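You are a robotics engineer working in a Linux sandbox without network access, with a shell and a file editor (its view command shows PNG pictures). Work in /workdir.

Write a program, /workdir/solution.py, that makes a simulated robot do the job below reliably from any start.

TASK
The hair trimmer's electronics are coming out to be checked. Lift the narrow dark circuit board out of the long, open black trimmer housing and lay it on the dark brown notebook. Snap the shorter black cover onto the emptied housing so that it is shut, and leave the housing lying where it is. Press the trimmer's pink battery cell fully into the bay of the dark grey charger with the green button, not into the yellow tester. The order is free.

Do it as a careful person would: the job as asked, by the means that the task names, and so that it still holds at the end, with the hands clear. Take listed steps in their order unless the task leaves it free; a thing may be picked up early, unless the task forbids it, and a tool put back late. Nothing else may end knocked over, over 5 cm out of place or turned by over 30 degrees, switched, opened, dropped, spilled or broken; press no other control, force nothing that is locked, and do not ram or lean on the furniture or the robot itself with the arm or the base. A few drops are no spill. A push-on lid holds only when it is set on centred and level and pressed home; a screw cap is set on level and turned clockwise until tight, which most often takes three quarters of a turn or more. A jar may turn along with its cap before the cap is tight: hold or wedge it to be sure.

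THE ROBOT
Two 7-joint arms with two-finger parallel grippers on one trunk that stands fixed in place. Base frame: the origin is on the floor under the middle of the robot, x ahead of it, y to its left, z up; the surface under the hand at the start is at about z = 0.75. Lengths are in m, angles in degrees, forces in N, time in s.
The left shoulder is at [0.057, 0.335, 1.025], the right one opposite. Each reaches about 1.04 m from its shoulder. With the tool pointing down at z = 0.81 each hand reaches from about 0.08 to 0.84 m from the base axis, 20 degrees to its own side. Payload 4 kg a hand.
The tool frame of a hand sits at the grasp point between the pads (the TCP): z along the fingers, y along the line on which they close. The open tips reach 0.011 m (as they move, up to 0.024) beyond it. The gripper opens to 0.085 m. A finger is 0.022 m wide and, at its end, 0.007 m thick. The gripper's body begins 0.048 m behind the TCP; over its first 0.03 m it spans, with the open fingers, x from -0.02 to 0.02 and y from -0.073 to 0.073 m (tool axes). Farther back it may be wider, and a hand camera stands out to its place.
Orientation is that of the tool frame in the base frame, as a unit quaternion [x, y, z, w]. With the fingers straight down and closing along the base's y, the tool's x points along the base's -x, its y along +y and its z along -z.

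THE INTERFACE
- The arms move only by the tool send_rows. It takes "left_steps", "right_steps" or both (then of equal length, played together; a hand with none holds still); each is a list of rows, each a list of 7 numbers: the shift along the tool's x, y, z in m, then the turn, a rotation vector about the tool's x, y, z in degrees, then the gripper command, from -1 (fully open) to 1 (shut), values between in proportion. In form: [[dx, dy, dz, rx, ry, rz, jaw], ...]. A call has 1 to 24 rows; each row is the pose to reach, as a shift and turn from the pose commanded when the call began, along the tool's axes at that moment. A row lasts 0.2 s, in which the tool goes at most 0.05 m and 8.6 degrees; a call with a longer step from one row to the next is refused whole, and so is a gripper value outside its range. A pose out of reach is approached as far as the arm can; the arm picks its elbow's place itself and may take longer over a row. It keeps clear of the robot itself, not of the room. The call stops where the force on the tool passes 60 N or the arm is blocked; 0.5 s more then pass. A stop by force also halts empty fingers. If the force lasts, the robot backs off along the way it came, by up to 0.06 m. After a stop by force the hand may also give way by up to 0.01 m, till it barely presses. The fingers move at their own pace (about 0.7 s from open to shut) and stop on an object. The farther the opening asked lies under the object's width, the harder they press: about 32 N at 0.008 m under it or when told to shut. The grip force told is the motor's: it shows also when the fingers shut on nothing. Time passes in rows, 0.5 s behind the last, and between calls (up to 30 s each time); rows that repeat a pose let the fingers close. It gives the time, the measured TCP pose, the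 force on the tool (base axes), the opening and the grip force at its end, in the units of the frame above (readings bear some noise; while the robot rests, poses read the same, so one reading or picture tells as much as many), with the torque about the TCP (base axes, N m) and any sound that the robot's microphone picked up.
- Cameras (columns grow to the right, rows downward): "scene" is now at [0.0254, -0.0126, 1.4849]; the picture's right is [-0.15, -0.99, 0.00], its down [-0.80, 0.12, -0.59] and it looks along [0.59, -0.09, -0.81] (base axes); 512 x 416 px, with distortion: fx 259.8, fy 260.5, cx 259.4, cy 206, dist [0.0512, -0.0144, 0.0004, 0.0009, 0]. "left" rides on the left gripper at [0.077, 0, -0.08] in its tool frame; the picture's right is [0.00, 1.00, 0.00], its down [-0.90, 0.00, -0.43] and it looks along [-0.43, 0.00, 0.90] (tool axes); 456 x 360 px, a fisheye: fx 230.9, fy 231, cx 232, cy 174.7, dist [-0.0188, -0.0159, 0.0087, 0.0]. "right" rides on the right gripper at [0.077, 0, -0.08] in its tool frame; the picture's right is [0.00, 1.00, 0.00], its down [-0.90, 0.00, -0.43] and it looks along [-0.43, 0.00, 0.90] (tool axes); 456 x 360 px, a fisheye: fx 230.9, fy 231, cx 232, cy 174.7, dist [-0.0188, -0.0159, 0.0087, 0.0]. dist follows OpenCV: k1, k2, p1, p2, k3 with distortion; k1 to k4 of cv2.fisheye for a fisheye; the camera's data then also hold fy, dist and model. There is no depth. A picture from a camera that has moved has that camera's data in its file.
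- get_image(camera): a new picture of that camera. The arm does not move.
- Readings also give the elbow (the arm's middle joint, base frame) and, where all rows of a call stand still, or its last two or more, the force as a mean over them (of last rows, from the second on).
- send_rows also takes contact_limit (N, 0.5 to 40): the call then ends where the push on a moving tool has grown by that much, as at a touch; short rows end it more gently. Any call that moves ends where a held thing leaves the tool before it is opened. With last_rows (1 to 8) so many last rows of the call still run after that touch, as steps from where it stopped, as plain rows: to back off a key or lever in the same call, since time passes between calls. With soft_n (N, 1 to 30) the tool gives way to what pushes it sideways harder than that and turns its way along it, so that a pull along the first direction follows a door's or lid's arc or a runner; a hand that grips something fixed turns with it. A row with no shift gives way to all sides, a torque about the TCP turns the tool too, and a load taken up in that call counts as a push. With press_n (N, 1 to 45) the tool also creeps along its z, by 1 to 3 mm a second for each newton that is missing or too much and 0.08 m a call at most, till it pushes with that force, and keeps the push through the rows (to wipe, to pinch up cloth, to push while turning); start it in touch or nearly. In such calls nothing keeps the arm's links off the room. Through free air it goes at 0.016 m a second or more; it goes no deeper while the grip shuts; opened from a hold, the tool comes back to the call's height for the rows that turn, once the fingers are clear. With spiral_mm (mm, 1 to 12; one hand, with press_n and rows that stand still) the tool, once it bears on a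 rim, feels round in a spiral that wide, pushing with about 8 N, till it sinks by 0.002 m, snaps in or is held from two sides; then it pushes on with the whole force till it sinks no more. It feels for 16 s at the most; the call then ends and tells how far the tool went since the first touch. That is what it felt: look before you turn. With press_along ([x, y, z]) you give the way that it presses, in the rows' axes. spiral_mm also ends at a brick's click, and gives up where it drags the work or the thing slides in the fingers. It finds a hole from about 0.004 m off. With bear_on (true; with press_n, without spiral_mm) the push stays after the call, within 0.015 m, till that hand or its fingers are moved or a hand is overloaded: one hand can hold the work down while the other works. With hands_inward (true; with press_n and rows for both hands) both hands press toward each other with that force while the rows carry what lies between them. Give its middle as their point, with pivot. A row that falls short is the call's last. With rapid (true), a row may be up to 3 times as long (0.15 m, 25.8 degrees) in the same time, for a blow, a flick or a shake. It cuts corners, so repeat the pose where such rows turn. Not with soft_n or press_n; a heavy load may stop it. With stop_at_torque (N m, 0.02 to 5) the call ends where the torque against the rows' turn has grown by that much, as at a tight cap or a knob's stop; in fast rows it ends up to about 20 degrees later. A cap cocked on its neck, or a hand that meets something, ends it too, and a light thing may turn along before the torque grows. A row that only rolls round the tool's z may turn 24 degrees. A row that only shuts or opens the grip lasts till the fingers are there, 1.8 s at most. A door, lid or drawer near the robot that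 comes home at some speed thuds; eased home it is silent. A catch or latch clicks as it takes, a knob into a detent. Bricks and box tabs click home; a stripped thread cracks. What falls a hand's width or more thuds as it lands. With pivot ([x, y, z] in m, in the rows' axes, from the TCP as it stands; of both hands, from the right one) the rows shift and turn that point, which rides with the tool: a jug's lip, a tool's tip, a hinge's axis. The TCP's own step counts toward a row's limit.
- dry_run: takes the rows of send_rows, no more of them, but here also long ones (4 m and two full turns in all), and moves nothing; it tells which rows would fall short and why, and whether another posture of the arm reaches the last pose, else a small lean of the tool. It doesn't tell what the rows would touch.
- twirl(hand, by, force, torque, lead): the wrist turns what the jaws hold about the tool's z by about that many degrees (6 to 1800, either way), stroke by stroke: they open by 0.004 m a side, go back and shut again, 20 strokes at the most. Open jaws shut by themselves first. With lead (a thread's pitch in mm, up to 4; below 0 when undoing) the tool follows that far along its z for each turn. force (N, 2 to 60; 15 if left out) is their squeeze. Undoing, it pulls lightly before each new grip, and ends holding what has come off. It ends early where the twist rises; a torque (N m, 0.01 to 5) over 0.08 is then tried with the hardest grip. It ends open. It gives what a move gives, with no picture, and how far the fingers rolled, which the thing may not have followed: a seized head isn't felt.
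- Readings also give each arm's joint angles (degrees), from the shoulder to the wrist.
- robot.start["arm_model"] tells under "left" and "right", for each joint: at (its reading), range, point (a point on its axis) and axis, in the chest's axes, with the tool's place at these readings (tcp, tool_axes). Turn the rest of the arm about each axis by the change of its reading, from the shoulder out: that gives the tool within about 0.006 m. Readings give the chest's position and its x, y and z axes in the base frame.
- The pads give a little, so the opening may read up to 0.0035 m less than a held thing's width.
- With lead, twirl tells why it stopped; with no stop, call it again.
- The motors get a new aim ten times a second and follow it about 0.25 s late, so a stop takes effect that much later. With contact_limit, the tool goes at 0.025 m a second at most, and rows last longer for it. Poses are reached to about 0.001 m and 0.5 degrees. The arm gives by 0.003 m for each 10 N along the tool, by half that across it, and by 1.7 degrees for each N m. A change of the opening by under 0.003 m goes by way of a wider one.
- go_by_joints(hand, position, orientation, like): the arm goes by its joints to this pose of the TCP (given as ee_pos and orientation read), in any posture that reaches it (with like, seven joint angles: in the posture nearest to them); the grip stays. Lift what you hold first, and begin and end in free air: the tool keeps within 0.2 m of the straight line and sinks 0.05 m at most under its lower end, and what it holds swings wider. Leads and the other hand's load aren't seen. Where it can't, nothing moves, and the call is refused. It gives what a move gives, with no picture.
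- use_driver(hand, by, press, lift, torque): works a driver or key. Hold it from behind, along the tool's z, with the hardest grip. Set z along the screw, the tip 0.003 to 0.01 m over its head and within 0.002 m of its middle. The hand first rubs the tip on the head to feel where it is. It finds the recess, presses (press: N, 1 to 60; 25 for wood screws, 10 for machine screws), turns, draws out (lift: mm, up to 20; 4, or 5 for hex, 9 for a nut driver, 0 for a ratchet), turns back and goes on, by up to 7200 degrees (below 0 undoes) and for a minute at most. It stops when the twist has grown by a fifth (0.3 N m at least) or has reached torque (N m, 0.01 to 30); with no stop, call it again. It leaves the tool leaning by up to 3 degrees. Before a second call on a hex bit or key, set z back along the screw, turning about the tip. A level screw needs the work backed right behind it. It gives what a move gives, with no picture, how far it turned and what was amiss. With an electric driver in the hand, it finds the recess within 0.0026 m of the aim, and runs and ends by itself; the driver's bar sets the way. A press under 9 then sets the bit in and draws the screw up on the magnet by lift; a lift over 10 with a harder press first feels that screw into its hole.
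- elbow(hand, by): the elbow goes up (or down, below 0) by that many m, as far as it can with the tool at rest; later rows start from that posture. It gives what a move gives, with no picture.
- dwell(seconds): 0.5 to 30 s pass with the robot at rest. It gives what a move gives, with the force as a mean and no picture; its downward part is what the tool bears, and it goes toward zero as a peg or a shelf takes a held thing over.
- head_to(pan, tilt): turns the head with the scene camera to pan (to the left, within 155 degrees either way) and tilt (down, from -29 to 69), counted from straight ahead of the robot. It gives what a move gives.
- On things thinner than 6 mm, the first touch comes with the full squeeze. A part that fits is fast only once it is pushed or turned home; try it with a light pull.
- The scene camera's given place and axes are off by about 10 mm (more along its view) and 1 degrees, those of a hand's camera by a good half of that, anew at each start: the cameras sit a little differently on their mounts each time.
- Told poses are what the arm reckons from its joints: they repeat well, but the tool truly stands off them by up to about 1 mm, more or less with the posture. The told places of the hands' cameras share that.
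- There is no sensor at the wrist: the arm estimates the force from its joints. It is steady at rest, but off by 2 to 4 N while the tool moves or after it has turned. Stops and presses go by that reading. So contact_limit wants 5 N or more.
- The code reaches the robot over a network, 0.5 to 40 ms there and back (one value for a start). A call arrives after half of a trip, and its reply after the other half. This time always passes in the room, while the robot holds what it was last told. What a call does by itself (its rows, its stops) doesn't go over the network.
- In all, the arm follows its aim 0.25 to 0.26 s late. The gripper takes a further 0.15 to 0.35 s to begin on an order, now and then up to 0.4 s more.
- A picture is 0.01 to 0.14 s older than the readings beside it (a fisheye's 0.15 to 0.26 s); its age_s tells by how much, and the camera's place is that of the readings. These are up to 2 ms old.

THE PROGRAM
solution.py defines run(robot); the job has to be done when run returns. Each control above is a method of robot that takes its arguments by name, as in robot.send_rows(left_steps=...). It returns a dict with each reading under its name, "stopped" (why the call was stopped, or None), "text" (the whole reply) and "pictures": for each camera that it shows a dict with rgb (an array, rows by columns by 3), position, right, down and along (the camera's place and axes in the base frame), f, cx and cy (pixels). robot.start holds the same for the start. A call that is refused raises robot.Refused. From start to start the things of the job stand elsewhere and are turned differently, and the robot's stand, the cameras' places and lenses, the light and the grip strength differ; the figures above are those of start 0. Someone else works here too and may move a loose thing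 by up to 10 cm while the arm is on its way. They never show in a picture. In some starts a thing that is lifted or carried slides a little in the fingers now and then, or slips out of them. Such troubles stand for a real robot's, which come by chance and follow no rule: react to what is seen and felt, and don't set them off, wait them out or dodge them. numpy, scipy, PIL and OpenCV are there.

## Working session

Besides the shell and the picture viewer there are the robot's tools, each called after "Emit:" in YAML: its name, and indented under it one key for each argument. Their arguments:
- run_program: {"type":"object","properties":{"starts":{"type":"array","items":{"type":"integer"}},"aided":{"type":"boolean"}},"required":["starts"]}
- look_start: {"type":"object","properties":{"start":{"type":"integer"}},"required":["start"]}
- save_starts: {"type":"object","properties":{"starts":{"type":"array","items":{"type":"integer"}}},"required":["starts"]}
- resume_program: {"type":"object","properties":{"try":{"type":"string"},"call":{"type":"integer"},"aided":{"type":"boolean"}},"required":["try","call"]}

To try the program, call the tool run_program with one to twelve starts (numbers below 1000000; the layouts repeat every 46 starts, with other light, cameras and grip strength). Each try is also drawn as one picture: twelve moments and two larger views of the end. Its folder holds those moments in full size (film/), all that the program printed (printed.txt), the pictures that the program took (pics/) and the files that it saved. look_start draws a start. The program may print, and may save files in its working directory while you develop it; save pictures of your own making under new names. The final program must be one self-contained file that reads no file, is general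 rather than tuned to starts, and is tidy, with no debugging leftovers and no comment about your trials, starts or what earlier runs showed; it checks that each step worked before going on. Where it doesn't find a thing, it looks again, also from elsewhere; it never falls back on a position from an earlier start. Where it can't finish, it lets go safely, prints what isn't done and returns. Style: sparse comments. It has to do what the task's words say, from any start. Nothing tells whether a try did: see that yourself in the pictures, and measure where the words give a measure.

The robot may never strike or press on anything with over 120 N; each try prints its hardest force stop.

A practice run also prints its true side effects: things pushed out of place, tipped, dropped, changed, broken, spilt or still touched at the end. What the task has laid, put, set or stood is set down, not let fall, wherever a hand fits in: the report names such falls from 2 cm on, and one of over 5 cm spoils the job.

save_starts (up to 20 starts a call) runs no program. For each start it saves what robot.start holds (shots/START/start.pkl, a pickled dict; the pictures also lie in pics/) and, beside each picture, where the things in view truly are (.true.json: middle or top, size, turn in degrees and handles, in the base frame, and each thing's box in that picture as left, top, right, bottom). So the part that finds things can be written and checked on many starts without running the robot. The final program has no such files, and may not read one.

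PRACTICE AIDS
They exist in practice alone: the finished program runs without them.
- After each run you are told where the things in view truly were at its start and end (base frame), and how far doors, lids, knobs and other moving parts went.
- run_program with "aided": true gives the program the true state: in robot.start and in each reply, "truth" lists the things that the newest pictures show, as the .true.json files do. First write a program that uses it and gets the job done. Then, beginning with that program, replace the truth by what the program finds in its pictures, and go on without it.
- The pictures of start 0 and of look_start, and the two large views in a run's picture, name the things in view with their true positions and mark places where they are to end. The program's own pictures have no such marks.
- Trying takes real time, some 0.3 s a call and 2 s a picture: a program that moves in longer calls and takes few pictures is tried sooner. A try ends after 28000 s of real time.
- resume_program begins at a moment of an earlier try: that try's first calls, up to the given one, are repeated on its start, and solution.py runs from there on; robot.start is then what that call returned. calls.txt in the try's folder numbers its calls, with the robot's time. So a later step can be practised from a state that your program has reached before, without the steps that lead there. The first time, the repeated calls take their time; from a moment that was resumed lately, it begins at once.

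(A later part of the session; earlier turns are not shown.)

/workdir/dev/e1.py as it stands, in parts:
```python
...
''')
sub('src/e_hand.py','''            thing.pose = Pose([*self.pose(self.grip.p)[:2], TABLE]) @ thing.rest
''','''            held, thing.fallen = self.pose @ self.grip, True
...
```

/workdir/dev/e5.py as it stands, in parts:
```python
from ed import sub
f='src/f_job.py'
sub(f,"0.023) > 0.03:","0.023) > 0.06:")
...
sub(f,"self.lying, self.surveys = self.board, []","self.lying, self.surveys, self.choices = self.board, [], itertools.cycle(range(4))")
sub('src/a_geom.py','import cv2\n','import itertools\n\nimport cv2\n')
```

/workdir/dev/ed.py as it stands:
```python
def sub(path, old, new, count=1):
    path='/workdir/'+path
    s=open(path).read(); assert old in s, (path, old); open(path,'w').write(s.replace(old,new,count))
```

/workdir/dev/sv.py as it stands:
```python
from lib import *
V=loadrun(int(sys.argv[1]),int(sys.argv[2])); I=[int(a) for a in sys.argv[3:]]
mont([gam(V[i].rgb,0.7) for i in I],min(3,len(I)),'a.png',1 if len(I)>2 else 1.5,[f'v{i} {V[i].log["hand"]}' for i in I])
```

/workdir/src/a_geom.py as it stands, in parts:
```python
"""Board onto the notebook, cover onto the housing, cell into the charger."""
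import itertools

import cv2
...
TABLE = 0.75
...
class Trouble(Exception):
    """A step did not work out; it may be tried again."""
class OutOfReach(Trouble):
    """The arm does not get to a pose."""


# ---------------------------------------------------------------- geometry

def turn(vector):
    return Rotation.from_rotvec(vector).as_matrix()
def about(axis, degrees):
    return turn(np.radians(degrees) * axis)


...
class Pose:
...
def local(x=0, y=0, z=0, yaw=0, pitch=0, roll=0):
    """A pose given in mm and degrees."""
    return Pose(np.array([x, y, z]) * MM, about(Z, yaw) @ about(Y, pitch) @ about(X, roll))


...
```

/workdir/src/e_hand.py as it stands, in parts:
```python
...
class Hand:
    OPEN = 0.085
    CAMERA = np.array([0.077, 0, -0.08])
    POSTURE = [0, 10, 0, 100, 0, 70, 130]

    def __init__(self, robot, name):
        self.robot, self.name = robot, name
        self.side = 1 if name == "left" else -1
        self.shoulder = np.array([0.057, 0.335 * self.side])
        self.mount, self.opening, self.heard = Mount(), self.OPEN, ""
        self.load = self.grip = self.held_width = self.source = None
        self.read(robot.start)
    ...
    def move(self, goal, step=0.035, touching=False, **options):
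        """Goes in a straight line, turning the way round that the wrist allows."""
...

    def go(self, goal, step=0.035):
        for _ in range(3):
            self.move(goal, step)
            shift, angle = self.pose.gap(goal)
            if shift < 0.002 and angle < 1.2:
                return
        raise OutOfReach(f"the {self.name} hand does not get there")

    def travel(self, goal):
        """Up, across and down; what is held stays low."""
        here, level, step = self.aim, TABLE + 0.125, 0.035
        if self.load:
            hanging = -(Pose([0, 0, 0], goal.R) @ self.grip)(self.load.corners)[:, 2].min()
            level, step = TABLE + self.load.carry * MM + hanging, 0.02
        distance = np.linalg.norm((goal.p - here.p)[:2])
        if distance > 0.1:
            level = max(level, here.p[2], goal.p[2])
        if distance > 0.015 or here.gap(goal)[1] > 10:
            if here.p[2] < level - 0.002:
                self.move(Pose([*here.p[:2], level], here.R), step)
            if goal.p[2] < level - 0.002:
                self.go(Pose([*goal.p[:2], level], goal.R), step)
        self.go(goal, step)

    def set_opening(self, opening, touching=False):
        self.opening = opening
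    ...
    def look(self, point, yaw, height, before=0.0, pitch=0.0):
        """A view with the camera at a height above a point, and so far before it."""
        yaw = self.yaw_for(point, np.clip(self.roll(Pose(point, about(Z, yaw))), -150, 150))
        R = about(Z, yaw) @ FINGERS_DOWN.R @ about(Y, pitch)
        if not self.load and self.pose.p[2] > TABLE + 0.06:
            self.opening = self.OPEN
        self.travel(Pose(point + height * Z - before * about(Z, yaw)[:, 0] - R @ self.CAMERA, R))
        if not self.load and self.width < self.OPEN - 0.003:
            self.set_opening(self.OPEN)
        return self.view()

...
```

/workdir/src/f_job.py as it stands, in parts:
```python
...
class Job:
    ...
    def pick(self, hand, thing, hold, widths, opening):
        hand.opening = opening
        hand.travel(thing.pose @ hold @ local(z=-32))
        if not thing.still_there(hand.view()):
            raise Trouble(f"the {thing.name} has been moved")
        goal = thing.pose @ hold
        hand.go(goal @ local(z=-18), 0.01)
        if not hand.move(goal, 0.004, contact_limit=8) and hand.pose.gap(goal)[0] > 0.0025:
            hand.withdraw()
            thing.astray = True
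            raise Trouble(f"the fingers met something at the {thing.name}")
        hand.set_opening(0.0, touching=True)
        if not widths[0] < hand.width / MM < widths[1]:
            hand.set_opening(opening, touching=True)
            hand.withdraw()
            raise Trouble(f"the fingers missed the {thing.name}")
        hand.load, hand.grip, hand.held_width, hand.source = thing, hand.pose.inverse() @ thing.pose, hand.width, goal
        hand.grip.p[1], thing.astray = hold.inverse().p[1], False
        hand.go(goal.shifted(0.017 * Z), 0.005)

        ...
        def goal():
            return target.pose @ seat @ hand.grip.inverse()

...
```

Emit:
run_program:
  starts: [266,262,275,276,277,278,279,280]

```text
start 266: the program ran to its end; ended at 351 s after 210 calls; force stops 2, the hardest at 66 N; side effects: cell pink was not pressed home; picture: runs/038_start266/film.png
truly, at the start (base frame, m): circuit board middle [0.37, -0.028, 0.76], turned 90.0 degrees; dark notebook middle [0.298, -0.351, 0.755], turned -84.0 degrees; trimmer housing middle [0.37, -0.049, 0.757], turned 90.0 degrees; battery cell middle [0.319, 0.246, 0.757], turned 5.0 degrees; cell charger bay top [0.597, 0.326, 0.774], turned 32.0 degrees; flux tin lid middle [0.584, -0.148, 0.768], turned 90.0 degrees; flux brush middle [0.518, -0.153, 0.754], turned -92.0 degrees; flux tin middle [0.584, -0.148, 0.761], turned 90.0 degrees; cordless soldering iron middle [0.654, -0.1, 0.784], turned 90.0 degrees; brass wool pot middle [0.584, -0.068, 0.766], turned 90.0 degrees; computer mouse middle [0.585, -0.25, 0.772], turned 174.0 degrees; contact cleaner nozzle middle [0.584, -0.416, 0.964], slid to -0.0 (shut 0.0, open 0.003); soldering iron stand middle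 [0.654, -0.128, 0.77], turned 90.0 degrees; stubby screwdriver middle [0.518, -0.31, 0.766], turned 95.0 degrees; contact cleaner can middle [0.584, -0.408, 0.853], turned 90.0 degrees; charger button middle [0.587, 0.286, 0.775], slid to -0.0 (shut 0.0, open 0.001)
truly, at the end (base frame, m): circuit board middle [0.37, -0.028, 0.76], turned 90.0 degrees; dark notebook middle [0.298, -0.351, 0.755], turned -84.0 degrees; trimmer housing middle [0.37, -0.049, 0.757], turned 90.0 degrees; battery cell middle [0.643, 0.393, 0.757], turned -93.0 degrees; cell charger bay top [0.597, 0.326, 0.774], turned 32.0 degrees; contact cleaner nozzle middle [0.584, -0.416, 0.964], slid to -0.0 (shut 0.0, open 0.003); notebook cover middle [0.298, -0.351, 0.761], turned to -0.0 degrees (shut 0.0, open 178.0); contact cleaner can middle [0.584, -0.408, 0.853], turned 90.0 degrees; cell charger plug middle [0.575, 0.427, 0.806], turned 1.0 degrees; stubby screwdriver middle [0.518, -0.31, 0.766], turned 95.0 degrees; cell charger cord middle [0.545, 0.343, 0.765]; cell charger spring contact middle [0.578, 0.314, 0.78], slid to -0.0006 (shut -0.001, open 0.002); clear tape roll middle [0.582, -0.348, 0.762], turned 90.0 degrees; charger button middle [0.587, 0.286, 0.775], slid to -0.0 (shut 0.0, open 0.001); computer mouse middle [0.585, -0.25, 0.772], turned 174.0 degrees; cell charger middle [0.606, 0.312, 0.768], turned 32.0 degrees
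truly, parts that move: contact cleaner nozzle slides from 0 (shut) to 3 (open) mm: -0 at the start, -0 to -0 on the way, -0 at the end; charger button slides from 0 (shut) to 1 (open) mm: -0 at the start, -0 to -0 on the way, -0 at the end; notebook cover turns from 0 (shut) to 178 (open) degrees: -0 at the start, -0 to -0 on the way, -0 at the end; trimmer power button slides from 0 (shut) to 1 (open) mm: -0 at the start, -0 to -0 on the way, -0 at the end; motor spring clip slides from -1 (shut) to 1 (open) mm: -0.6 at the start, -0.6 to -0.6 on the way, -0.6 at the end; circuit board spring contact slides from -1 (shut) to 2 (open) mm: -0.6 at the start, -0.6 to -0.6 on the way, -0.6 at the end; soldering iron button slides from 0 (shut) to 1 (open) mm: -0 at the start, -0 to -0 on the way, -0 at the end; cell tester spring contact slides from -1 (shut) to 2 (open) mm: -0.6 at the start, -0.6 to -0.6 on the way, -0.6 at the end
Setback: the cell slipped out of the fingers.
Setback: the left hand does not get there.
Setback: the left hand does not get there.
Setback: the left hand does not get there.
Setback: the left hand does not get there.
Setback: the left hand does not get there.
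Not done: the cell is not in the charger; the cover is not on the housing.

start 262: the program ran to its end; ended at 305 s after 218 calls; force stops 0; side effects: none; picture: runs/038_start262/film.png
truly, at the start (base frame, m): circuit board middle [0.37, 0.022, 0.76], turned 90.0 degrees; dark notebook middle [0.4, -0.198, 0.755], turned -103.0 degrees; trimmer housing middle [0.37, 0.001, 0.757], turned 90.0 degrees; battery cell middle [0.452, -0.002, 0.757], turned 81.0 degrees; cell charger bay top [0.607, 0.379, 0.774], turned -2.0 degrees; contact cleaner nozzle middle [0.584, -0.366, 0.964], slid to -0.0 (shut 0.0, open 0.003); notebook cover middle [0.4, -0.198, 0.761], turned to -0.0 degrees (shut 0.0, open 178.0); flux brush middle [0.518, -0.103, 0.754], turned -92.0 degrees; contact cleaner can middle [0.584, -0.358, 0.853], turned 90.0 degrees; flux tin lid middle [0.584, -0.098, 0.768], turned 90.0 degrees; computer mouse middle [0.585, -0.2, 0.772], turned 174.0 degrees; stubby screwdriver middle [0.518, -0.26, 0.766], turned 95.0 degrees; cell charger plug middle [0.575, 0.477, 0.806], turned 0.0 degrees; cell charger cord middle [0.533, 0.413, 0.758]; flux tin middle [0.584, -0.098, 0.761], turned 90.0 degrees; cell charger middle [0.606, 0.362, 0.768], turned -2.0 degrees
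truly, at the end (base frame, m): circuit board middle [0.37, 0.022, 0.76], turned 90.0 degrees; dark notebook middle [0.4, -0.198, 0.755], turned -103.0 degrees; trimmer housing middle [0.37, 0.001, 0.757], turned 90.0 degrees; battery cell middle [0.612, 0.378, 0.781], turned -2.0 degrees; cell charger bay top [0.612, 0.379, 0.774], turned -2.0 degrees; contact cleaner nozzle middle [0.584, -0.366, 0.964], slid to -0.0 (shut 0.0, open 0.003); contact cleaner can middle [0.584, -0.358, 0.853], turned 90.0 degrees; cell charger plug middle [0.575, 0.477, 0.806], turned 0.0 degrees; cell charger cord middle [0.535, 0.412, 0.758]; notebook cover middle [0.4, -0.198, 0.761], turned to -0.0 degrees (shut 0.0, open 178.0); stubby screwdriver middle [0.518, -0.26, 0.766], turned 95.0 degrees; charger button middle [0.581, 0.351, 0.775], slid to -0.0 (shut 0.0, open 0.001); stiff cleaning brush middle [0.522, -0.532, 0.754], turned 93.0 degrees; trimmer cover middle [0.32, 0.151, 0.758], turned 90.0 degrees; clear tape roll middle [0.582, -0.298, 0.762], turned 90.0 degrees; cell charger middle [0.611, 0.362, 0.768], turned -2.0 degrees
truly, parts that move: contact cleaner nozzle slides from 0 (shut) to 3 (open) mm: -0 at the start, -0 to -0 on the way, -0 at the end; notebook cover turns from 0 (shut) to 178 (open) degrees: -0 at the start, -0 to -0 on the way, -0 at the end; trimmer power button slides from 0 (shut) to 1 (open) mm: -0 at the start, -0 to -0 on the way, -0 at the end; motor spring clip slides from -1 (shut) to 1 (open) mm: -0.6 at the start, -0.6 to -0.6 on the way, -0.6 at the end; circuit board spring contact slides from -1 (shut) to 2 (open) mm: -0.6 at the start, -0.6 to -0.6 on the way, -0.6 at the end; soldering iron button slides from 0 (shut) to 1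 (open) mm: -0 at the start, -0 to -0 on the way, -0 at the end; charger button slides from 0 (shut) to 1 (open) mm: -0 at the start, -0 to -0 on the way, -0 at the end; cell tester spring contact slides from -1 (shut) to 2 (open) mm: -0.6 at the start, -0.6 to -0.6 on the way, -0.6 at the end
Setback: the cell slipped out of the fingers.
Not done: the cover is not on the housing.

start 275: the program ran to its end; ended at 424 s after 288 calls; force stops 0; side effects: cell pink on the floor; picture: runs/038_start275/film.png
truly, at the start (base frame, m): circuit board middle [0.37, 0.022, 0.76], turned 90.0 degrees; dark notebook middle [0.305, -0.286, 0.755], turned -151.0 degrees; trimmer housing middle [0.37, 0.001, 0.757], turned 90.0 degrees; battery cell middle [0.269, 0.252, 0.757], turned -82.0 degrees; cell charger bay top [0.59, 0.366, 0.775], turned 77.0 degrees; contact cleaner nozzle middle [0.584, -0.366, 0.964], slid to -0.0 (shut 0.0, open 0.003); contact cleaner can middle [0.584, -0.358, 0.853], turned 90.0 degrees; computer mouse middle [0.585, -0.2, 0.772], turned 174.0 degrees; flux tin lid middle [0.584, -0.098, 0.768], turned 90.0 degrees; stubby screwdriver middle [0.518, -0.26, 0.766], turned 95.0 degrees; flux brush middle [0.518, -0.103, 0.754], turned -92.0 degrees; flux tin middle [0.584, -0.098, 0.761], turned 90.0 degrees; cordless soldering iron middle [0.654, -0.05, 0.784], turned 90.0 degrees; clear tape roll middle [0.582, -0.298, 0.762], turned 90.0 degrees; brass wool pot middle [0.584, -0.018, 0.766], turned 90.0 degrees; soldering iron stand middle [0.654, -0.078, 0.77], turned 90.0 degrees
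truly, at the end (base frame, m): circuit board middle [0.37, 0.022, 0.76], turned 90.0 degrees; dark notebook middle [0.305, -0.286, 0.755], turned -151.0 degrees; trimmer housing middle [0.37, 0.001, 0.757], turned 90.0 degrees; cell charger bay top [0.59, 0.366, 0.775], turned 77.0 degrees; contact cleaner nozzle middle [0.584, -0.366, 0.964], slid to -0.0 (shut 0.0, open 0.003); contact cleaner can middle [0.584, -0.358, 0.853], turned 90.0 degrees; notebook cover middle [0.305, -0.286, 0.761], turned to -0.0 degrees (shut 0.0, open 178.0); cell charger plug middle [0.575, 0.477, 0.806], turned 0.0 degrees; stubby screwdriver middle [0.518, -0.26, 0.766], turned 95.0 degrees; cell charger spring contact middle [0.585, 0.344, 0.781], slid to -0.0006 (shut -0.001, open 0.002); cell charger cord middle [0.571, 0.388, 0.758]; trimmer cover middle [0.32, 0.151, 0.758], turned 90.0 degrees; stiff cleaning brush middle [0.522, -0.532, 0.754], turned 93.0 degrees; clear tape roll middle [0.582, -0.298, 0.762], turned 90.0 degrees; charger button middle [0.611, 0.33, 0.776], slid to -0.0 (shut 0.0, open 0.001); cell charger middle [0.606, 0.362, 0.769], turned 77.0 degrees
truly, parts that move: contact cleaner nozzle slides from 0 (shut) to 3 (open) mm: -0 at the start, -0 to -0 on the way, -0 at the end; notebook cover turns from 0 (shut) to 178 (open) degrees: -0 at the start, -0 to -0 on the way, -0 at the end; trimmer power button slides from 0 (shut) to 1 (open) mm: -0 at the start, -0 to -0 on the way, -0 at the end; motor spring clip slides from -1 (shut) to 1 (open) mm: -0.6 at the start, -0.6 to -0.6 on the way, -0.6 at the end; circuit board spring contact slides from -1 (shut) to 2 (open) mm: -0.6 at the start, -0.6 to -0.6 on the way, -0.6 at the end; soldering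 iron button slides from 0 (shut) to 1 (open) mm: -0 at the start, -0 to -0 on the way, -0 at the end; charger button slides from 0 (shut) to 1 (open) mm: -0 at the start, -0 to -0 on the way, -0 at the end; cell tester spring contact slides from -1 (shut) to 2 (open) mm: -0.6 at the start, -0.6 to -0.6 on the way, -0.6 at the end
Setback: the cell slipped out of the fingers.
Setback: the cell is not to be seen.
Setback: the cell is not to be seen.
Setback: the cell is not to be seen.
Setback: the cell is not to be seen.
Setback: the cell is not to be seen.
Not done: the cell is not in the charger; the cover is not on the housing.

start 276: the program ran to its end; ended at 257 s after 185 calls; force stops 0; side effects: none; picture: runs/038_start276/film.png
truly, at the start (base frame, m): circuit board middle [0.37, 0.022, 0.76], turned 90.0 degrees; dark notebook middle [0.391, -0.351, 0.755], turned 134.0 degrees; trimmer housing middle [0.37, 0.001, 0.757], turned 90.0 degrees; battery cell middle [0.386, 0.233, 0.757], turned -93.0 degrees; cell charger bay top [0.601, 0.378, 0.774], turned 18.0 degrees; contact cleaner nozzle middle [0.584, -0.366, 0.964], slid to -0.0 (shut 0.0, open 0.003); cell charger middle [0.606, 0.362, 0.768], turned 18.0 degrees; cell charger cord middle [0.538, 0.401, 0.763]; trimmer cover middle [0.32, 0.151, 0.758], turned 90.0 degrees; trimmer power button middle [0.319, 0.122, 0.761], slid to -0.0 (shut 0.0, open 0.001); cell tester middle [0.675, 0.115, 0.764], turned -90.0 degrees; flux brush middle [0.518, -0.103, 0.754], turned -92.0 degrees; cell charger plug middle [0.575, 0.477, 0.806], turned 0.0 degrees; stubby screwdriver middle [0.518, -0.26, 0.766], turned 95.0 degrees; contact cleaner can middle [0.584,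 -0.358, 0.853], turned 90.0 degrees; computer mouse middle [0.585, -0.2, 0.772], turned 174.0 degrees
truly, at the end (base frame, m): circuit board middle [0.37, 0.022, 0.76], turned 90.0 degrees; dark notebook middle [0.391, -0.351, 0.755], turned 134.0 degrees; trimmer housing middle [0.37, 0.001, 0.757], turned 90.0 degrees; battery cell middle [0.602, 0.377, 0.781], turned 18.0 degrees; cell charger bay top [0.601, 0.378, 0.774], turned 18.0 degrees; contact cleaner nozzle middle [0.584, -0.366, 0.964], slid to -0.0 (shut 0.0, open 0.003); notebook cover middle [0.391, -0.351, 0.761], turned to -0.0 degrees (shut 0.0, open 178.0); contact cleaner can middle [0.584, -0.358, 0.853], turned 90.0 degrees; cell charger plug middle [0.575, 0.477, 0.806], turned 0.0 degrees; cell charger cord middle [0.537, 0.401, 0.763]; stubby screwdriver middle [0.518, -0.26, 0.766], turned 95.0 degrees; charger button middle [0.581, 0.341, 0.775], slid to -0.0 (shut 0.0, open 0.001); stiff cleaning brush middle [0.522, -0.532, 0.754], turned 93.0 degrees; trimmer cover middle [0.32, 0.151, 0.758], turned 90.0 degrees; clear tape roll middle [0.582, -0.298, 0.762], turned 90.0 degrees; cell charger middle [0.606, 0.362, 0.768], turned 18.0 degrees
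truly, parts that move: contact cleaner nozzle slides from 0 (shut) to 3 (open) mm: -0 at the start, -0 to -0 on the way, -0 at the end; trimmer power button slides from 0 (shut) to 1 (open) mm: -0 at the start, -0 to -0 on the way, -0 at the end; notebook cover turns from 0 (shut) to 178 (open) degrees: -0 at the start, -0 to -0 on the way, -0 at the end; circuit board spring contact slides from -1 (shut) to 2 (open) mm: -0.6 at the start, -0.6 to -0.6 on the way, -0.6 at the end; motor spring clip slides from -1 (shut) to 1 (open) mm: -0.6 at the start, -0.6 to -0.6 on the way, -0.6 at the end; soldering iron button slides from 0 (shut) to 1 (open) mm: -0 at the start, -0 to -0 on the way, -0 at the end; charger button slides from 0 (shut) to 1 (open) mm: -0 at the start, -0 to -0 on the way, -0 at the end; cell tester spring contact slides from -1 (shut) to 2 (open) mm: -0.6 at the start, -0.6 to -0.6 on the way, -0.6 at the end
Setback: the cell slipped out of the fingers.
Not done: the cover is not on the housing.

start 277: the program ran to its end; ended at 239 s after 175 calls; force stops 0; side effects: none; picture: runs/038_start277/film.png
truly, at the start (base frame, m): circuit board middle [0.37, -0.028, 0.76], turned 90.0 degrees; dark notebook middle [0.318, -0.381, 0.755], turned 74.0 degrees; trimmer housing middle [0.37, -0.049, 0.757], turned 90.0 degrees; battery cell middle [0.326, 0.216, 0.757], turned -135.0 degrees; cell charger bay top [0.605, 0.329, 0.774], turned 2.0 degrees; contact cleaner nozzle middle [0.584, -0.416, 0.964], slid to -0.0 (shut 0.0, open 0.003); computer mouse middle [0.585, -0.25, 0.772], turned 174.0 degrees; contact cleaner can middle [0.584, -0.408, 0.853], turned 90.0 degrees; stubby screwdriver middle [0.518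, -0.31, 0.766], turned 95.0 degrees; flux brush middle [0.518, -0.153, 0.754], turned -92.0 degrees; flux tin lid middle [0.584, -0.148, 0.768], turned 90.0 degrees; flux tin middle [0.584, -0.148, 0.761], turned 90.0 degrees; clear tape roll middle [0.582, -0.348, 0.762], turned 90.0 degrees; cordless soldering iron middle [0.654, -0.1, 0.784], turned 90.0 degrees; brass wool pot middle [0.584, -0.068, 0.766], turned 90.0 degrees; soldering iron stand middle [0.654, -0.128, 0.77], turned 90.0 degrees
truly, at the end (base frame, m): circuit board middle [0.37, -0.028, 0.76], turned 90.0 degrees; dark notebook middle [0.318, -0.381, 0.755], turned 74.0 degrees; trimmer housing middle [0.37, -0.049, 0.757], turned 90.0 degrees; battery cell middle [0.606, 0.328, 0.78], turned 2.0 degrees; cell charger bay top [0.605, 0.329, 0.774], turned 2.0 degrees; contact cleaner nozzle middle [0.584, -0.416, 0.964], slid to -0.0 (shut 0.0, open 0.003); notebook cover middle [0.318, -0.381, 0.761], turned to -0.0 degrees (shut 0.0, open 178.0); contact cleaner can middle [0.584, -0.408, 0.853], turned 90.0 degrees; cell charger plug middle [0.575, 0.427, 0.806], turned 0.0 degrees; stubby screwdriver middle [0.518, -0.31, 0.766], turned 95.0 degrees; cell charger cord middle [0.533, 0.36, 0.759]; charger button middle [0.577, 0.299, 0.775], slid to -0.0 (shut 0.0, open 0.001); clear tape roll middle [0.582, -0.348, 0.762], turned 90.0 degrees; computer mouse middle [0.585, -0.25, 0.772], turned 174.0 degrees; cell charger middle [0.606, 0.312, 0.768], turned 2.0 degrees; stiff cleaning brush middle [0.522, -0.582, 0.754], turned 93.0 degrees
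truly, parts that move: contact cleaner nozzle slides from 0 (shut) to 3 (open) mm: -0 at the start, -0 to -0 on the way, -0 at the end; notebook cover turns from 0 (shut) to 178 (open) degrees: -0 at the start, -0 to -0 on the way, -0 at the end; trimmer power button slides from 0 (shut) to 1 (open) mm: -0 at the start, -0 to -0 on the way, -0 at the end; charger button slides from 0 (shut) to 1 (open) mm: -0 at the start, -0 to -0 on the way, -0 at the end; motor spring clip slides from -1 (shut) to 1 (open) mm: -0.6 at the start, -0.6 to -0.6 on the way, -0.6 at the end; circuit board spring contact slides from -1 (shut) to 2 (open) mm: -0.6 at the start, -0.6 to -0.6 on the way, -0.6 at the end; soldering iron button slides from 0 (shut) to 1 (open) mm: -0 at the start, -0 to -0 on the way, -0 at the end; cell tester spring contact slides from -1 (shut) to 2 (open) mm: -0.6 at the start, -0.6 to -0.6 on the way, -0.6 at the end
Setback: the cell slipped out of the fingers.
Not done: the cover is not on the housing.

start 278: the program ran to its end; ended at 273 s after 195 calls; force stops 0; side effects: none; picture: runs/038_start278/film.png
truly, at the start (base frame, m): circuit board middle [0.37, 0.022, 0.76], turned 90.0 degrees; dark notebook middle [0.328, -0.395, 0.755], turned -68.0 degrees; trimmer housing middle [0.37, 0.001, 0.757], turned 90.0 degrees; battery cell middle [0.446, -0.064, 0.757], turned -177.0 degrees; cell charger bay top [0.6, 0.341, 0.774], turned -99.0 degrees; contact cleaner nozzle middle [0.584, -0.366, 0.964], slid to -0.0 (shut 0.0, open 0.003); contact cleaner can middle [0.584, -0.358, 0.853], turned 90.0 degrees; stubby screwdriver middle [0.518, -0.26, 0.766], turned 95.0 degrees; computer mouse middle [0.585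, -0.2, 0.772], turned 174.0 degrees; clear tape roll middle [0.582, -0.298, 0.762], turned 90.0 degrees; flux tin lid middle [0.584, -0.098, 0.768], turned 90.0 degrees; flux brush middle [0.518, -0.103, 0.754], turned -92.0 degrees; flux tin middle [0.584, -0.098, 0.761], turned 90.0 degrees; combination pliers handle middle [0.66, -0.275, 0.759], turned to 0.0 degrees (shut 0.0, open 28.0); cordless soldering iron middle [0.654, -0.05, 0.784], turned 90.0 degrees; combination pliers middle [0.679, -0.274, 0.758], turned -61.0 degrees
truly, at the end (base frame, m): circuit board middle [0.37, 0.022, 0.76], turned 90.0 degrees; dark notebook middle [0.328, -0.395, 0.755], turned -68.0 degrees; trimmer housing middle [0.37, 0.001, 0.757], turned 90.0 degrees; battery cell middle [0.601, 0.34, 0.781], turned -99.0 degrees; cell charger bay top [0.6, 0.341, 0.774], turned -99.0 degrees; contact cleaner nozzle middle [0.584, -0.366, 0.964], slid to -0.0 (shut 0.0, open 0.003); notebook cover middle [0.328, -0.395, 0.761], turned to -0.0 degrees (shut 0.0, open 178.0); contact cleaner can middle [0.584, -0.358, 0.853], turned 90.0 degrees; cell charger plug middle [0.575, 0.477, 0.806], turned 0.0 degrees; stubby screwdriver middle [0.518, -0.26, 0.766], turned 95.0 degrees; cell charger cord middle [0.566, 0.451, 0.775]; charger button middle [0.577, 0.375, 0.775], slid to -0.0 (shut 0.0, open 0.001); cell charger middle [0.584, 0.343, 0.768], turned -99.0 degrees; stiff cleaning brush middle [0.522, -0.532, 0.754], turned 93.0 degrees; trimmer cover middle [0.32, 0.151, 0.758], turned 90.0 degrees; clear tape roll middle [0.582, -0.298, 0.762], turned 90.0 degrees
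truly, parts that move: contact cleaner nozzle slides from 0 (shut) to 3 (open) mm: -0 at the start, -0 to -0 on the way, -0 at the end; combination pliers handle turns from 0 (shut) to 28 (open) degrees: 0 at the start, 0 to 0 on the way, 0 at the end; trimmer power button slides from 0 (shut) to 1 (open) mm: -0 at the start, -0 to -0 on the way, -0 at the end; notebook cover turns from 0 (shut) to 178 (open) degrees: -0 at the start, -0 to -0 on the way, -0 at the end; charger button slides from 0 (shut) to 1 (open) mm: -0 at the start, -0 to -0 on the way, -0 at the end; cell charger spring contact slides from -1 (shut) to 2 (open) mm: -0.6 at the start, -0.6 to -0 on the way, -0.1 at the end; motor spring clip slides from -1 (shut) to 1 (open) mm: -0.6 at the start, -0.6 to -0.6 on the way, -0.6 at the end; circuit board spring contact slides from -1 (shut) to 2 (open) mm: -0.6 at the start, -0.6 to -0.6 on the way, -0.6 at the end
Setback: the cell slipped out of the fingers.
Not done: the cover is not on the housing.

start 279: the program ran to its end; ended at 261 s after 180 calls; force stops 0; side effects: none; picture: runs/038_start279/film.png
truly, at the start (base frame, m): circuit board middle [0.37, -0.028, 0.76], turned 90.0 degrees; dark notebook middle [0.407, -0.339, 0.755], turned -168.0 degrees; trimmer housing middle [0.37, -0.049, 0.757], turned 90.0 degrees; battery cell middle [0.453, -0.139, 0.757], turned 54.0 degrees; cell charger bay top [0.608, 0.273, 0.774], turned -19.0 degrees; contact cleaner nozzle middle [0.584, -0.416, 0.964], slid to -0.0 (shut 0.0, open 0.003); trimmer cover middle [0.32, 0.101, 0.758], turned 90.0 degrees; flux brush middle [0.518, -0.153, 0.754], turned -92.0 degrees; notebook cover middle [0.407, -0.339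, 0.761], turned to -0.0 degrees (shut 0.0, open 178.0); contact cleaner can middle [0.584, -0.408, 0.853], turned 90.0 degrees; stubby screwdriver middle [0.518, -0.31, 0.766], turned 95.0 degrees; flux tin lid middle [0.584, -0.148, 0.768], turned 90.0 degrees; computer mouse middle [0.585, -0.25, 0.772], turned 174.0 degrees; flux tin middle [0.584, -0.148, 0.761], turned 90.0 degrees; cell charger middle [0.602, 0.257, 0.768], turned -19.0 degrees; brass wool pot middle [0.584, -0.068, 0.766], turned 90.0 degrees
truly, at the end (base frame, m): circuit board middle [0.37, -0.028, 0.76], turned 90.0 degrees; dark notebook middle [0.407, -0.339, 0.755], turned -168.0 degrees; trimmer housing middle [0.37, -0.049, 0.757], turned 90.0 degrees; battery cell middle [0.608, 0.273, 0.781], turned -19.0 degrees; cell charger bay top [0.608, 0.273, 0.774], turned -19.0 degrees; contact cleaner nozzle middle [0.584, -0.416, 0.964], slid to -0.0 (shut 0.0, open 0.003); notebook cover middle [0.407, -0.339, 0.761], turned to -0.0 degrees (shut 0.0, open 178.0); contact cleaner can middle [0.584, -0.408, 0.853], turned 90.0 degrees; cell charger plug middle [0.575, 0.427, 0.806], turned 0.0 degrees; stubby screwdriver middle [0.518, -0.31, 0.766], turned 95.0 degrees; cell charger cord middle [0.537, 0.349, 0.758]; clear tape roll middle [0.582, -0.348, 0.762], turned 90.0 degrees; charger button middle [0.57, 0.256, 0.775], slid to -0.0 (shut 0.0, open 0.001); computer mouse middle [0.585, -0.25, 0.772], turned 174.0 degrees; stiff cleaning brush middle [0.522, -0.582, 0.754], turned 93.0 degrees; cell charger middle [0.602, 0.257, 0.768], turned -19.0 degrees
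truly, parts that move: contact cleaner nozzle slides from 0 (shut) to 3 (open) mm: -0 at the start, -0 to -0 on the way, -0 at the end; notebook cover turns from 0 (shut) to 178 (open) degrees: -0 at the start, -0 to -0 on the way, -0 at the end; motor spring clip slides from -1 (shut) to 1 (open) mm: -0.6 at the start, -0.6 to -0.6 on the way, -0.6 at the end; trimmer power button slides from 0 (shut) to 1 (open) mm: -0 at the start, -0 to -0 on the way, -0 at the end; circuit board spring contact slides from -1 (shut) to 2 (open) mm: -0.6 at the start, -0.6 to -0.6 on the way, -0.6 at the end; soldering iron button slides from 0 (shut) to 1 (open) mm: -0 at the start, -0 to -0 on the way, -0 at the end; cell tester spring contact slides from -1 (shut) to 2 (open) mm: -0.6 at the start, -0.6 to -0.6 on the way, -0.6 at the end; charger button slides from 0 (shut) to 1 (open) mm: -0 at the start, -0 to -0 on the way, -0 at the end
Setback: the cell slipped out of the fingers.
Not done: the cover is not on the housing.

start 280: the program ran to its end; ended at 270 s after 188 calls; force stops 0; side effects: none; picture: runs/038_start280/film.png
truly, at the start (base frame, m): circuit board middle [0.42, 0.022, 0.76], turned 90.0 degrees; dark notebook middle [0.355, -0.281, 0.755], turned 40.0 degrees; trimmer housing middle [0.42, 0.001, 0.757], turned 90.0 degrees; battery cell middle [0.509, 0.396, 0.757], turned -134.0 degrees; cell charger bay top [0.636, 0.288, 0.774], turned -107.0 degrees; cell charger plug middle [0.625, 0.477, 0.806], turned 0.0 degrees; flux brush middle [0.568, -0.103, 0.754], turned -92.0 degrees; flux tin lid middle [0.634, -0.098, 0.768], turned 90.0 degrees; charger button middle [0.617, 0.325, 0.775], slid to -0.0 (shut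 0.0, open 0.001); flux tin middle [0.634, -0.098, 0.761], turned 90.0 degrees; cell charger cord middle [0.608, 0.406, 0.757]; cell charger spring contact middle [0.643, 0.309, 0.78], slid to -0.0006 (shut -0.001, open 0.002); computer mouse middle [0.635, -0.2, 0.772], turned 174.0 degrees; contact cleaner nozzle middle [0.634, -0.366, 0.964], slid to -0.0 (shut 0.0, open 0.003); brass wool pot middle [0.634, -0.018, 0.766], turned 90.0 degrees; cell charger middle [0.62, 0.293, 0.768], turned -107.0 degrees
truly, at the end (base frame, m): circuit board middle [0.42, 0.022, 0.76], turned 90.0 degrees; dark notebook middle [0.355, -0.281, 0.755], turned 40.0 degrees; trimmer housing middle [0.42, 0.001, 0.757], turned 90.0 degrees; battery cell middle [0.637, 0.288, 0.78], turned -106.0 degrees; cell charger bay top [0.637, 0.288, 0.774], turned -106.0 degrees; contact cleaner nozzle middle [0.634, -0.366, 0.964], slid to -0.0 (shut 0.0, open 0.003); notebook cover middle [0.355, -0.281, 0.761], turned to -0.0 degrees (shut 0.0, open 178.0); contact cleaner can middle [0.634, -0.358, 0.853], turned 90.0 degrees; trimmer cover middle [0.37, 0.151, 0.758], turned 90.0 degrees; stubby screwdriver middle [0.568, -0.26, 0.766], turned 95.0 degrees; cell charger plug middle [0.625, 0.477, 0.806], turned 0.0 degrees; charger button middle [0.618, 0.325, 0.775], slid to -0.0 (shut 0.0, open 0.001); cell charger cord middle [0.608, 0.406, 0.757]; trimmer power button middle [0.369, 0.122, 0.761], slid to -0.0 (shut 0.0, open 0.001); stiff cleaning brush middle [0.572, -0.532, 0.754], turned 93.0 degrees; cell charger middle [0.621, 0.293, 0.768], turned -106.0 degrees
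truly, parts that move: charger button slides from 0 (shut) to 1 (open) mm: -0 at the start, -0 to -0 on the way, -0 at the end; cell charger spring contact slides from -1 (shut) to 2 (open) mm: -0.6 at the start, -0.6 to -0 on the way, -0.1 at the end; contact cleaner nozzle slides from 0 (shut) to 3 (open) mm: -0 at the start, -0 to -0 on the way, -0 at the end; notebook cover turns from 0 (shut) to 178 (open) degrees: -0 at the start, -0 to -0 on the way, -0 at the end; trimmer power button slides from 0 (shut) to 1 (open) mm: -0 at the start, -0 to -0 on the way, -0 at the end; circuit board spring contact slides from -1 (shut) to 2 (open) mm: -0.6 at the start, -0.6 to -0.6 on the way, -0.6 at the end; motor spring clip slides from -1 (shut) to 1 (open) mm: -0.6 at the start, -0.6 to -0.6 on the way, -0.6 at the end; soldering iron button slides from 0 (shut) to 1 (open) mm: -0 at the start, -0 to -0 on the way, -0 at the end
Setback: the cell slipped out of the fingers.
Not done: the cover is not on the housing.
```

```bash
cd /workdir && grep -h DROP runs/038_*/log.txt | tr '\n' ';'; echo; for s in 266 275 262; do echo == $s; sed -n '/DROP cell/,$p' runs/038_start$s/log.txt | grep -vE "unwind|park|charger|press short" | sed -E 's/; the commanded pose[^[]*//' | cut -c1-230 | head -14; done; grep -c "pick cell" runs/038_*/log.txt; cd dev; python sv.py 38 266 18 19 20 21 22 23
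```

```text
[84] DROP cell 51 mm before the goal;[81] DROP cell 3 mm before the goal;[84] DROP cell 22 mm before the goal;[83] DROP cell 200 mm before the goal;[79] DROP cell 286 mm before the goal;[83] DROP cell 11 mm before the goal;[76] DROP cell 358 mm before the goal;[84] DROP cell 16 mm before the goal;
== 266
[81] DROP cell 3 mm before the goal
[83 v15]    left stopped=the held thing left the tool [] at (596.5 325.8 827.5) y-147.6 t0.7 j [11.0, 44.0, 19.0, 86.0, -17.0, 53.0, -19.0]
[83 v15] send FAILED the cell slipped out of the fingers
Setback: the cell slipped out of the fingers.
[106 v20] confirm cell True from (596.4 325.4 757.0) y32.2 t0.0 -> (641.6 392.1 759.6) y87.2 t0.1 [1.0, 1.0, 0.95]
Setback: the left hand does not get there.
[130 v24] confirm cell True from (641.6 392.1 759.6) y87.2 t0.1 -> (641.6 392.2 759.9) y87.2 t0.0 [1.0, 1.0, 1.0]
[136 v24]    left stopped=stopped in row 2 (left hand): the force on the tool passed its limit at 62 N (the readings are from after the stop)[] at (641.7 410.5 833.3) y-92.3 t1.8 j [5.0, 52.0, 27.0, 70.0, -23.0, 66.0, -65.0]
Setback: the left hand does not get there.
[154 v28] confirm cell True from (641.6 392.2 759.9) y87.2 t0.0 -> (641.5 391.9 760.0) y87.2 t0.1 [1.0, 1.0, 1.0]
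Setback: the left hand does not get there.
[178 v32] confirm cell True from (641.5 391.9 760.0) y87.2 t0.1 -> (641.6 392.2 759.7) y86.9 t0.1 [1.0, 1.0, 1.0]
Setback: the left hand does not get there.
[202 v36] confirm cell True from (641.6 392.2 759.7) y86.9 t0.1 -> (641.5 392.3 759.3) y87.1 t0.1 [1.0, 1.0, 1.0]
== 275
[84] DROP cell 22 mm before the goal
[86 v16]    left stopped=the held thing left the tool ['heard: thud'] at (588.6 368.0 828.7) y-103.2 t0.8 j [-35.0, 58.0, -60.0, 85.0, 52.0, 67.0, -111.0]
[86 v16] send FAILED the cell slipped out of the fingers
Setback: the cell slipped out of the fingers.
[104 v20] confirm cell False from (588.7 367.9 757.0) y76.9 t0.0 ->  [0.0, 0.0, 0.0]
[127 v27] confirm cell False from (588.7 367.9 757.0) y76.9 t0.0 ->  [0.0, 0.0, 0.0]
Setback: the cell is not to be seen.
[144 v31] confirm cell False from (588.7 367.9 757.0) y76.9 t0.0 ->  [0.0, 0.0, 0.0]
[167 v38] confirm cell False from (588.7 367.9 757.0) y76.9 t0.0 ->  [0.0, 0.0, 0.0]
Setback: the cell is not to be seen.
[184 v42] confirm cell False from (588.7 367.9 757.0) y76.9 t0.0 ->  [0.0, 0.0, 0.0]
[207 v49] confirm cell False from (588.7 367.9 757.0) y76.9 t0.0 ->  [0.0, 0.0, 0.0]
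Setback: the cell is not to be seen.
[224 v53] confirm cell False from (588.7 367.9 757.0) y76.9 t0.0 ->  [0.0, 0.0, 0.0]
== 262
[84] DROP cell 51 mm before the goal
[86 v16]    left stopped=the held thing left the tool [] at (600.1 361.9 827.8) y-178.1 t0.7 j [10.0, 45.0, 24.0, 84.0, -21.0, 56.0, 18.0]
[86 v16] send FAILED the cell slipped out of the fingers
Setback: the cell slipped out of the fingers.
[109 v21] confirm cell True from (600.1 361.7 757.0) y2.0 t0.0 -> (582.1 312.0 759.5) y-1.3 t0.1 [1.0, 1.0, 0.95]
[121 v23]    settle cell (582.5 312.4 758.5) y-1.2 t0.3 m[1.0, 1.0] sh0.33
[126 v24]    settle cell (582.7 312.3 759.0) y-1.3 t0.4 m[1.0, 1.0, 1.0] sh0.65
[130 v24] pick cell w0.0436 j [3.0, 45.0, 2.0, 90.0, -2.0, 45.0, 91.0]
[134 v24]    left stopped=stopped in row 7 (left hand): the force on the tool changed by as much as was asked[] at (467.3 362.4 777.5) y88.7 t0.5 j [-4.0, 37.0, 1.0, 114.0, -2.0, 29.0, 98.0]
[136 v24] lay_down goal (466.9 362.8 777.2) y88.7 t0.4
[142 v25] confirm cell True from (467.5 362.3 758.7) y-1.3 t0.5 -> (467.0 354.4 759.1) y-1.5 t0.1 [1.0, 1.0, 1.0]
[153 v27]    settle cell (467.5 354.6 758.2) y-1.3 t0.2 m[0.96, 1.0] sh0.40
[159 v28]    settle cell (467.6 354.7 758.3) y-1.2 t0.2 m[0.97, 1.0, 0.91] sh0.51
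[163 v28] pick cell w0.014 j [10.0, 36.0, 20.0, 113.0, -20.0, 34.0, 24.0]
runs/038_start262/log.txt:3
runs/038_start266/log.txt:1
runs/038_start275/log.txt:1
runs/038_start276/log.txt:2
runs/038_start277/log.txt:2
runs/038_start278/log.txt:2
runs/038_start279/log.txt:2
runs/038_start280/log.txt:2
```

View /workdir/dev/a.png

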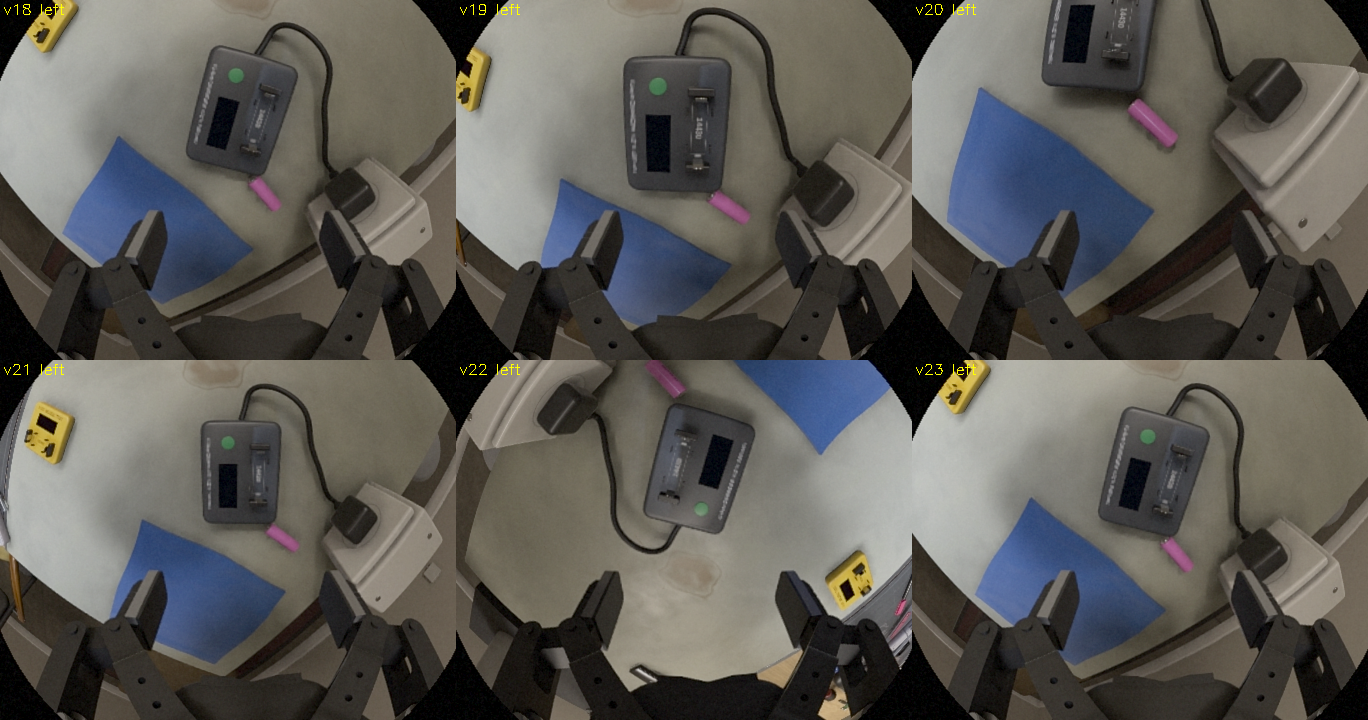

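```bash
cd /workdir/dev && cat > e6.py <<'E'
from ed import sub
sub('src/a_geom.py','''    """The arm does not get to a pose."""
''','''    """The arm does not get to a pose."""


class Blocked(OutOfReach):
    """The hand has met something on its way."""
''')
f='src/e_hand.py'
sub(f,'''    def go(self, goal, step=0.035):
        for _ in range(3):
            self.move(goal, step)
''','''    def go(self, goal, step=0.035, **options):
        for _ in range(3):
            if not self.move(goal, step, **options) and "force" in self.stopped:
                self.move(self.pose @ local(z=-12))
                raise Blocked(f"the {self.name} hand met something")
''')
sub(f,'''        here, level, step = self.aim, TABLE + 0.125, 0.035
''','''        here, level, step = self.aim, self.CLEAR, 0.035
''')
sub(f,'''    OPEN = 0.085
''','''    OPEN = 0.085
    CLEAR = TABLE + 0.125
''')
sub(f,'''        self.go(goal, step)

    def set_opening''','''        if self.load or goal.p[2] > min(self.CLEAR, self.aim.p[2]) - 0.005:
            self.go(goal, step)
        else:
            self.go(goal, step, contact_limit=10)

    def set_opening''')
sub(f,'''        self.travel(Pose(point + height * Z - before * about(Z, yaw)[:, 0] - R @ self.CAMERA, R))
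''','''        with contextlib.suppress(Blocked):
            self.travel(Pose(point + height * Z - before * about(Z, yaw)[:, 0] - R @ self.CAMERA, R))
''')
sub('src/a_geom.py','import itertools\n','import contextlib\nimport itertools\n')
f='src/f_job.py'
sub(f,'''            thing.astray = True
            raise Trouble(f"the fingers met''','''            raise Trouble(f"the fingers met''')
sub(f,'''        hand.opening = opening
        hand.travel(thing.pose @ hold''','''        hand.opening, thing.astray = opening, True
        hand.travel(thing.pose @ hold''')
sub(f,"hand.go(goal @ local(z=-18), 0.01)","hand.go(goal @ local(z=-18), 0.01, contact_limit=10)")
E
python e6.py; cd ..; sed -n '/def travel/,/def set_opening/p' src/e_hand.py; cat runs/038_start266/calls.txt | sed -n '82,88p' | cut -c1-150; ls dev/x*.py; head -c 3500 dev/x5.py
```

```text
    def travel(self, goal):
        """Up, across and down; what is held stays low."""
        here, level, step = self.aim, self.CLEAR, 0.035
        if self.load:
            hanging = -(Pose([0, 0, 0], goal.R) @ self.grip)(self.load.corners)[:, 2].min()
            level, step = TABLE + self.load.carry * MM + hanging, 0.02
        distance = np.linalg.norm((goal.p - here.p)[:2])
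        if distance > 0.1:
            level = max(level, here.p[2], goal.p[2])
        if distance > 0.015 or here.gap(goal)[1] > 10:
            if here.p[2] < level - 0.002:
                self.move(Pose([*here.p[:2], level], here.R), step)
            if goal.p[2] < level - 0.002:
                self.go(Pose([*goal.p[:2], level], goal.R), step)
        if self.load or goal.p[2] > min(self.CLEAR, self.aim.p[2]) - 0.005:
            self.go(goal, step)
        else:
            self.go(goal, step, contact_limit=10)

    def set_opening(self, opening, touching=False):
82 123.8 s send_rows
83 124.9 s send_rows
84 129.4 s send_rows
85 131.3 s send_rows
86 132.0 s send_rows
87 132.0 s get_image
88 137.9 s send_rows
dev/x1.py
dev/x2.py
dev/x3.py
dev/x4.py
dev/x5.py
def _run(robot):
    job = Job(robot); h = job.left; job.right.park()
    C = Pose([0.691, 0.466, 0.783], about(Z, 49) @ about(X, 126)) @ local(z=5.5)
    edge = C(np.array([0, 38, -13]) * MM)
    F = Pose(edge, about(Z, 49))
    def tool(lean, back=0, y=0, z=0):
        return F @ local(y=y, z=z) @ local(roll=lean) @ FINGERS_DOWN @ local(z=-back)
    h.opening = 0.05
    h.travel(tool(0, 110)); h.go(tool(0, 80)); h.view()
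    h.go(tool(8, 30), 0.01)
    print('in', h.move(tool(12, 5), 0.004, contact_limit=8), _ps(h.pose)); h.view()
    h.set_opening(0.0, touching=True); print('w', h.width, h.force); h.view()
    h.move(tool(0, 5, 10, 25), 0.005); print('w', h.width, h.force); h.view()
    h.move(tool(-40, 5, 30, 15), 0.005); print('w', h.width, h.force, _ps(h.pose)); h.view()
    print(h.move(tool(-40, 5, 30, -25), 0.003, contact_limit=7), _ps(h.pose)); h.view()
    h.set_opening(0.05, touching=True); h.view()
    h.withdraw(40); h.view()
    h.go(tool(0, 130, 10)); h.view()
    h.park()
```

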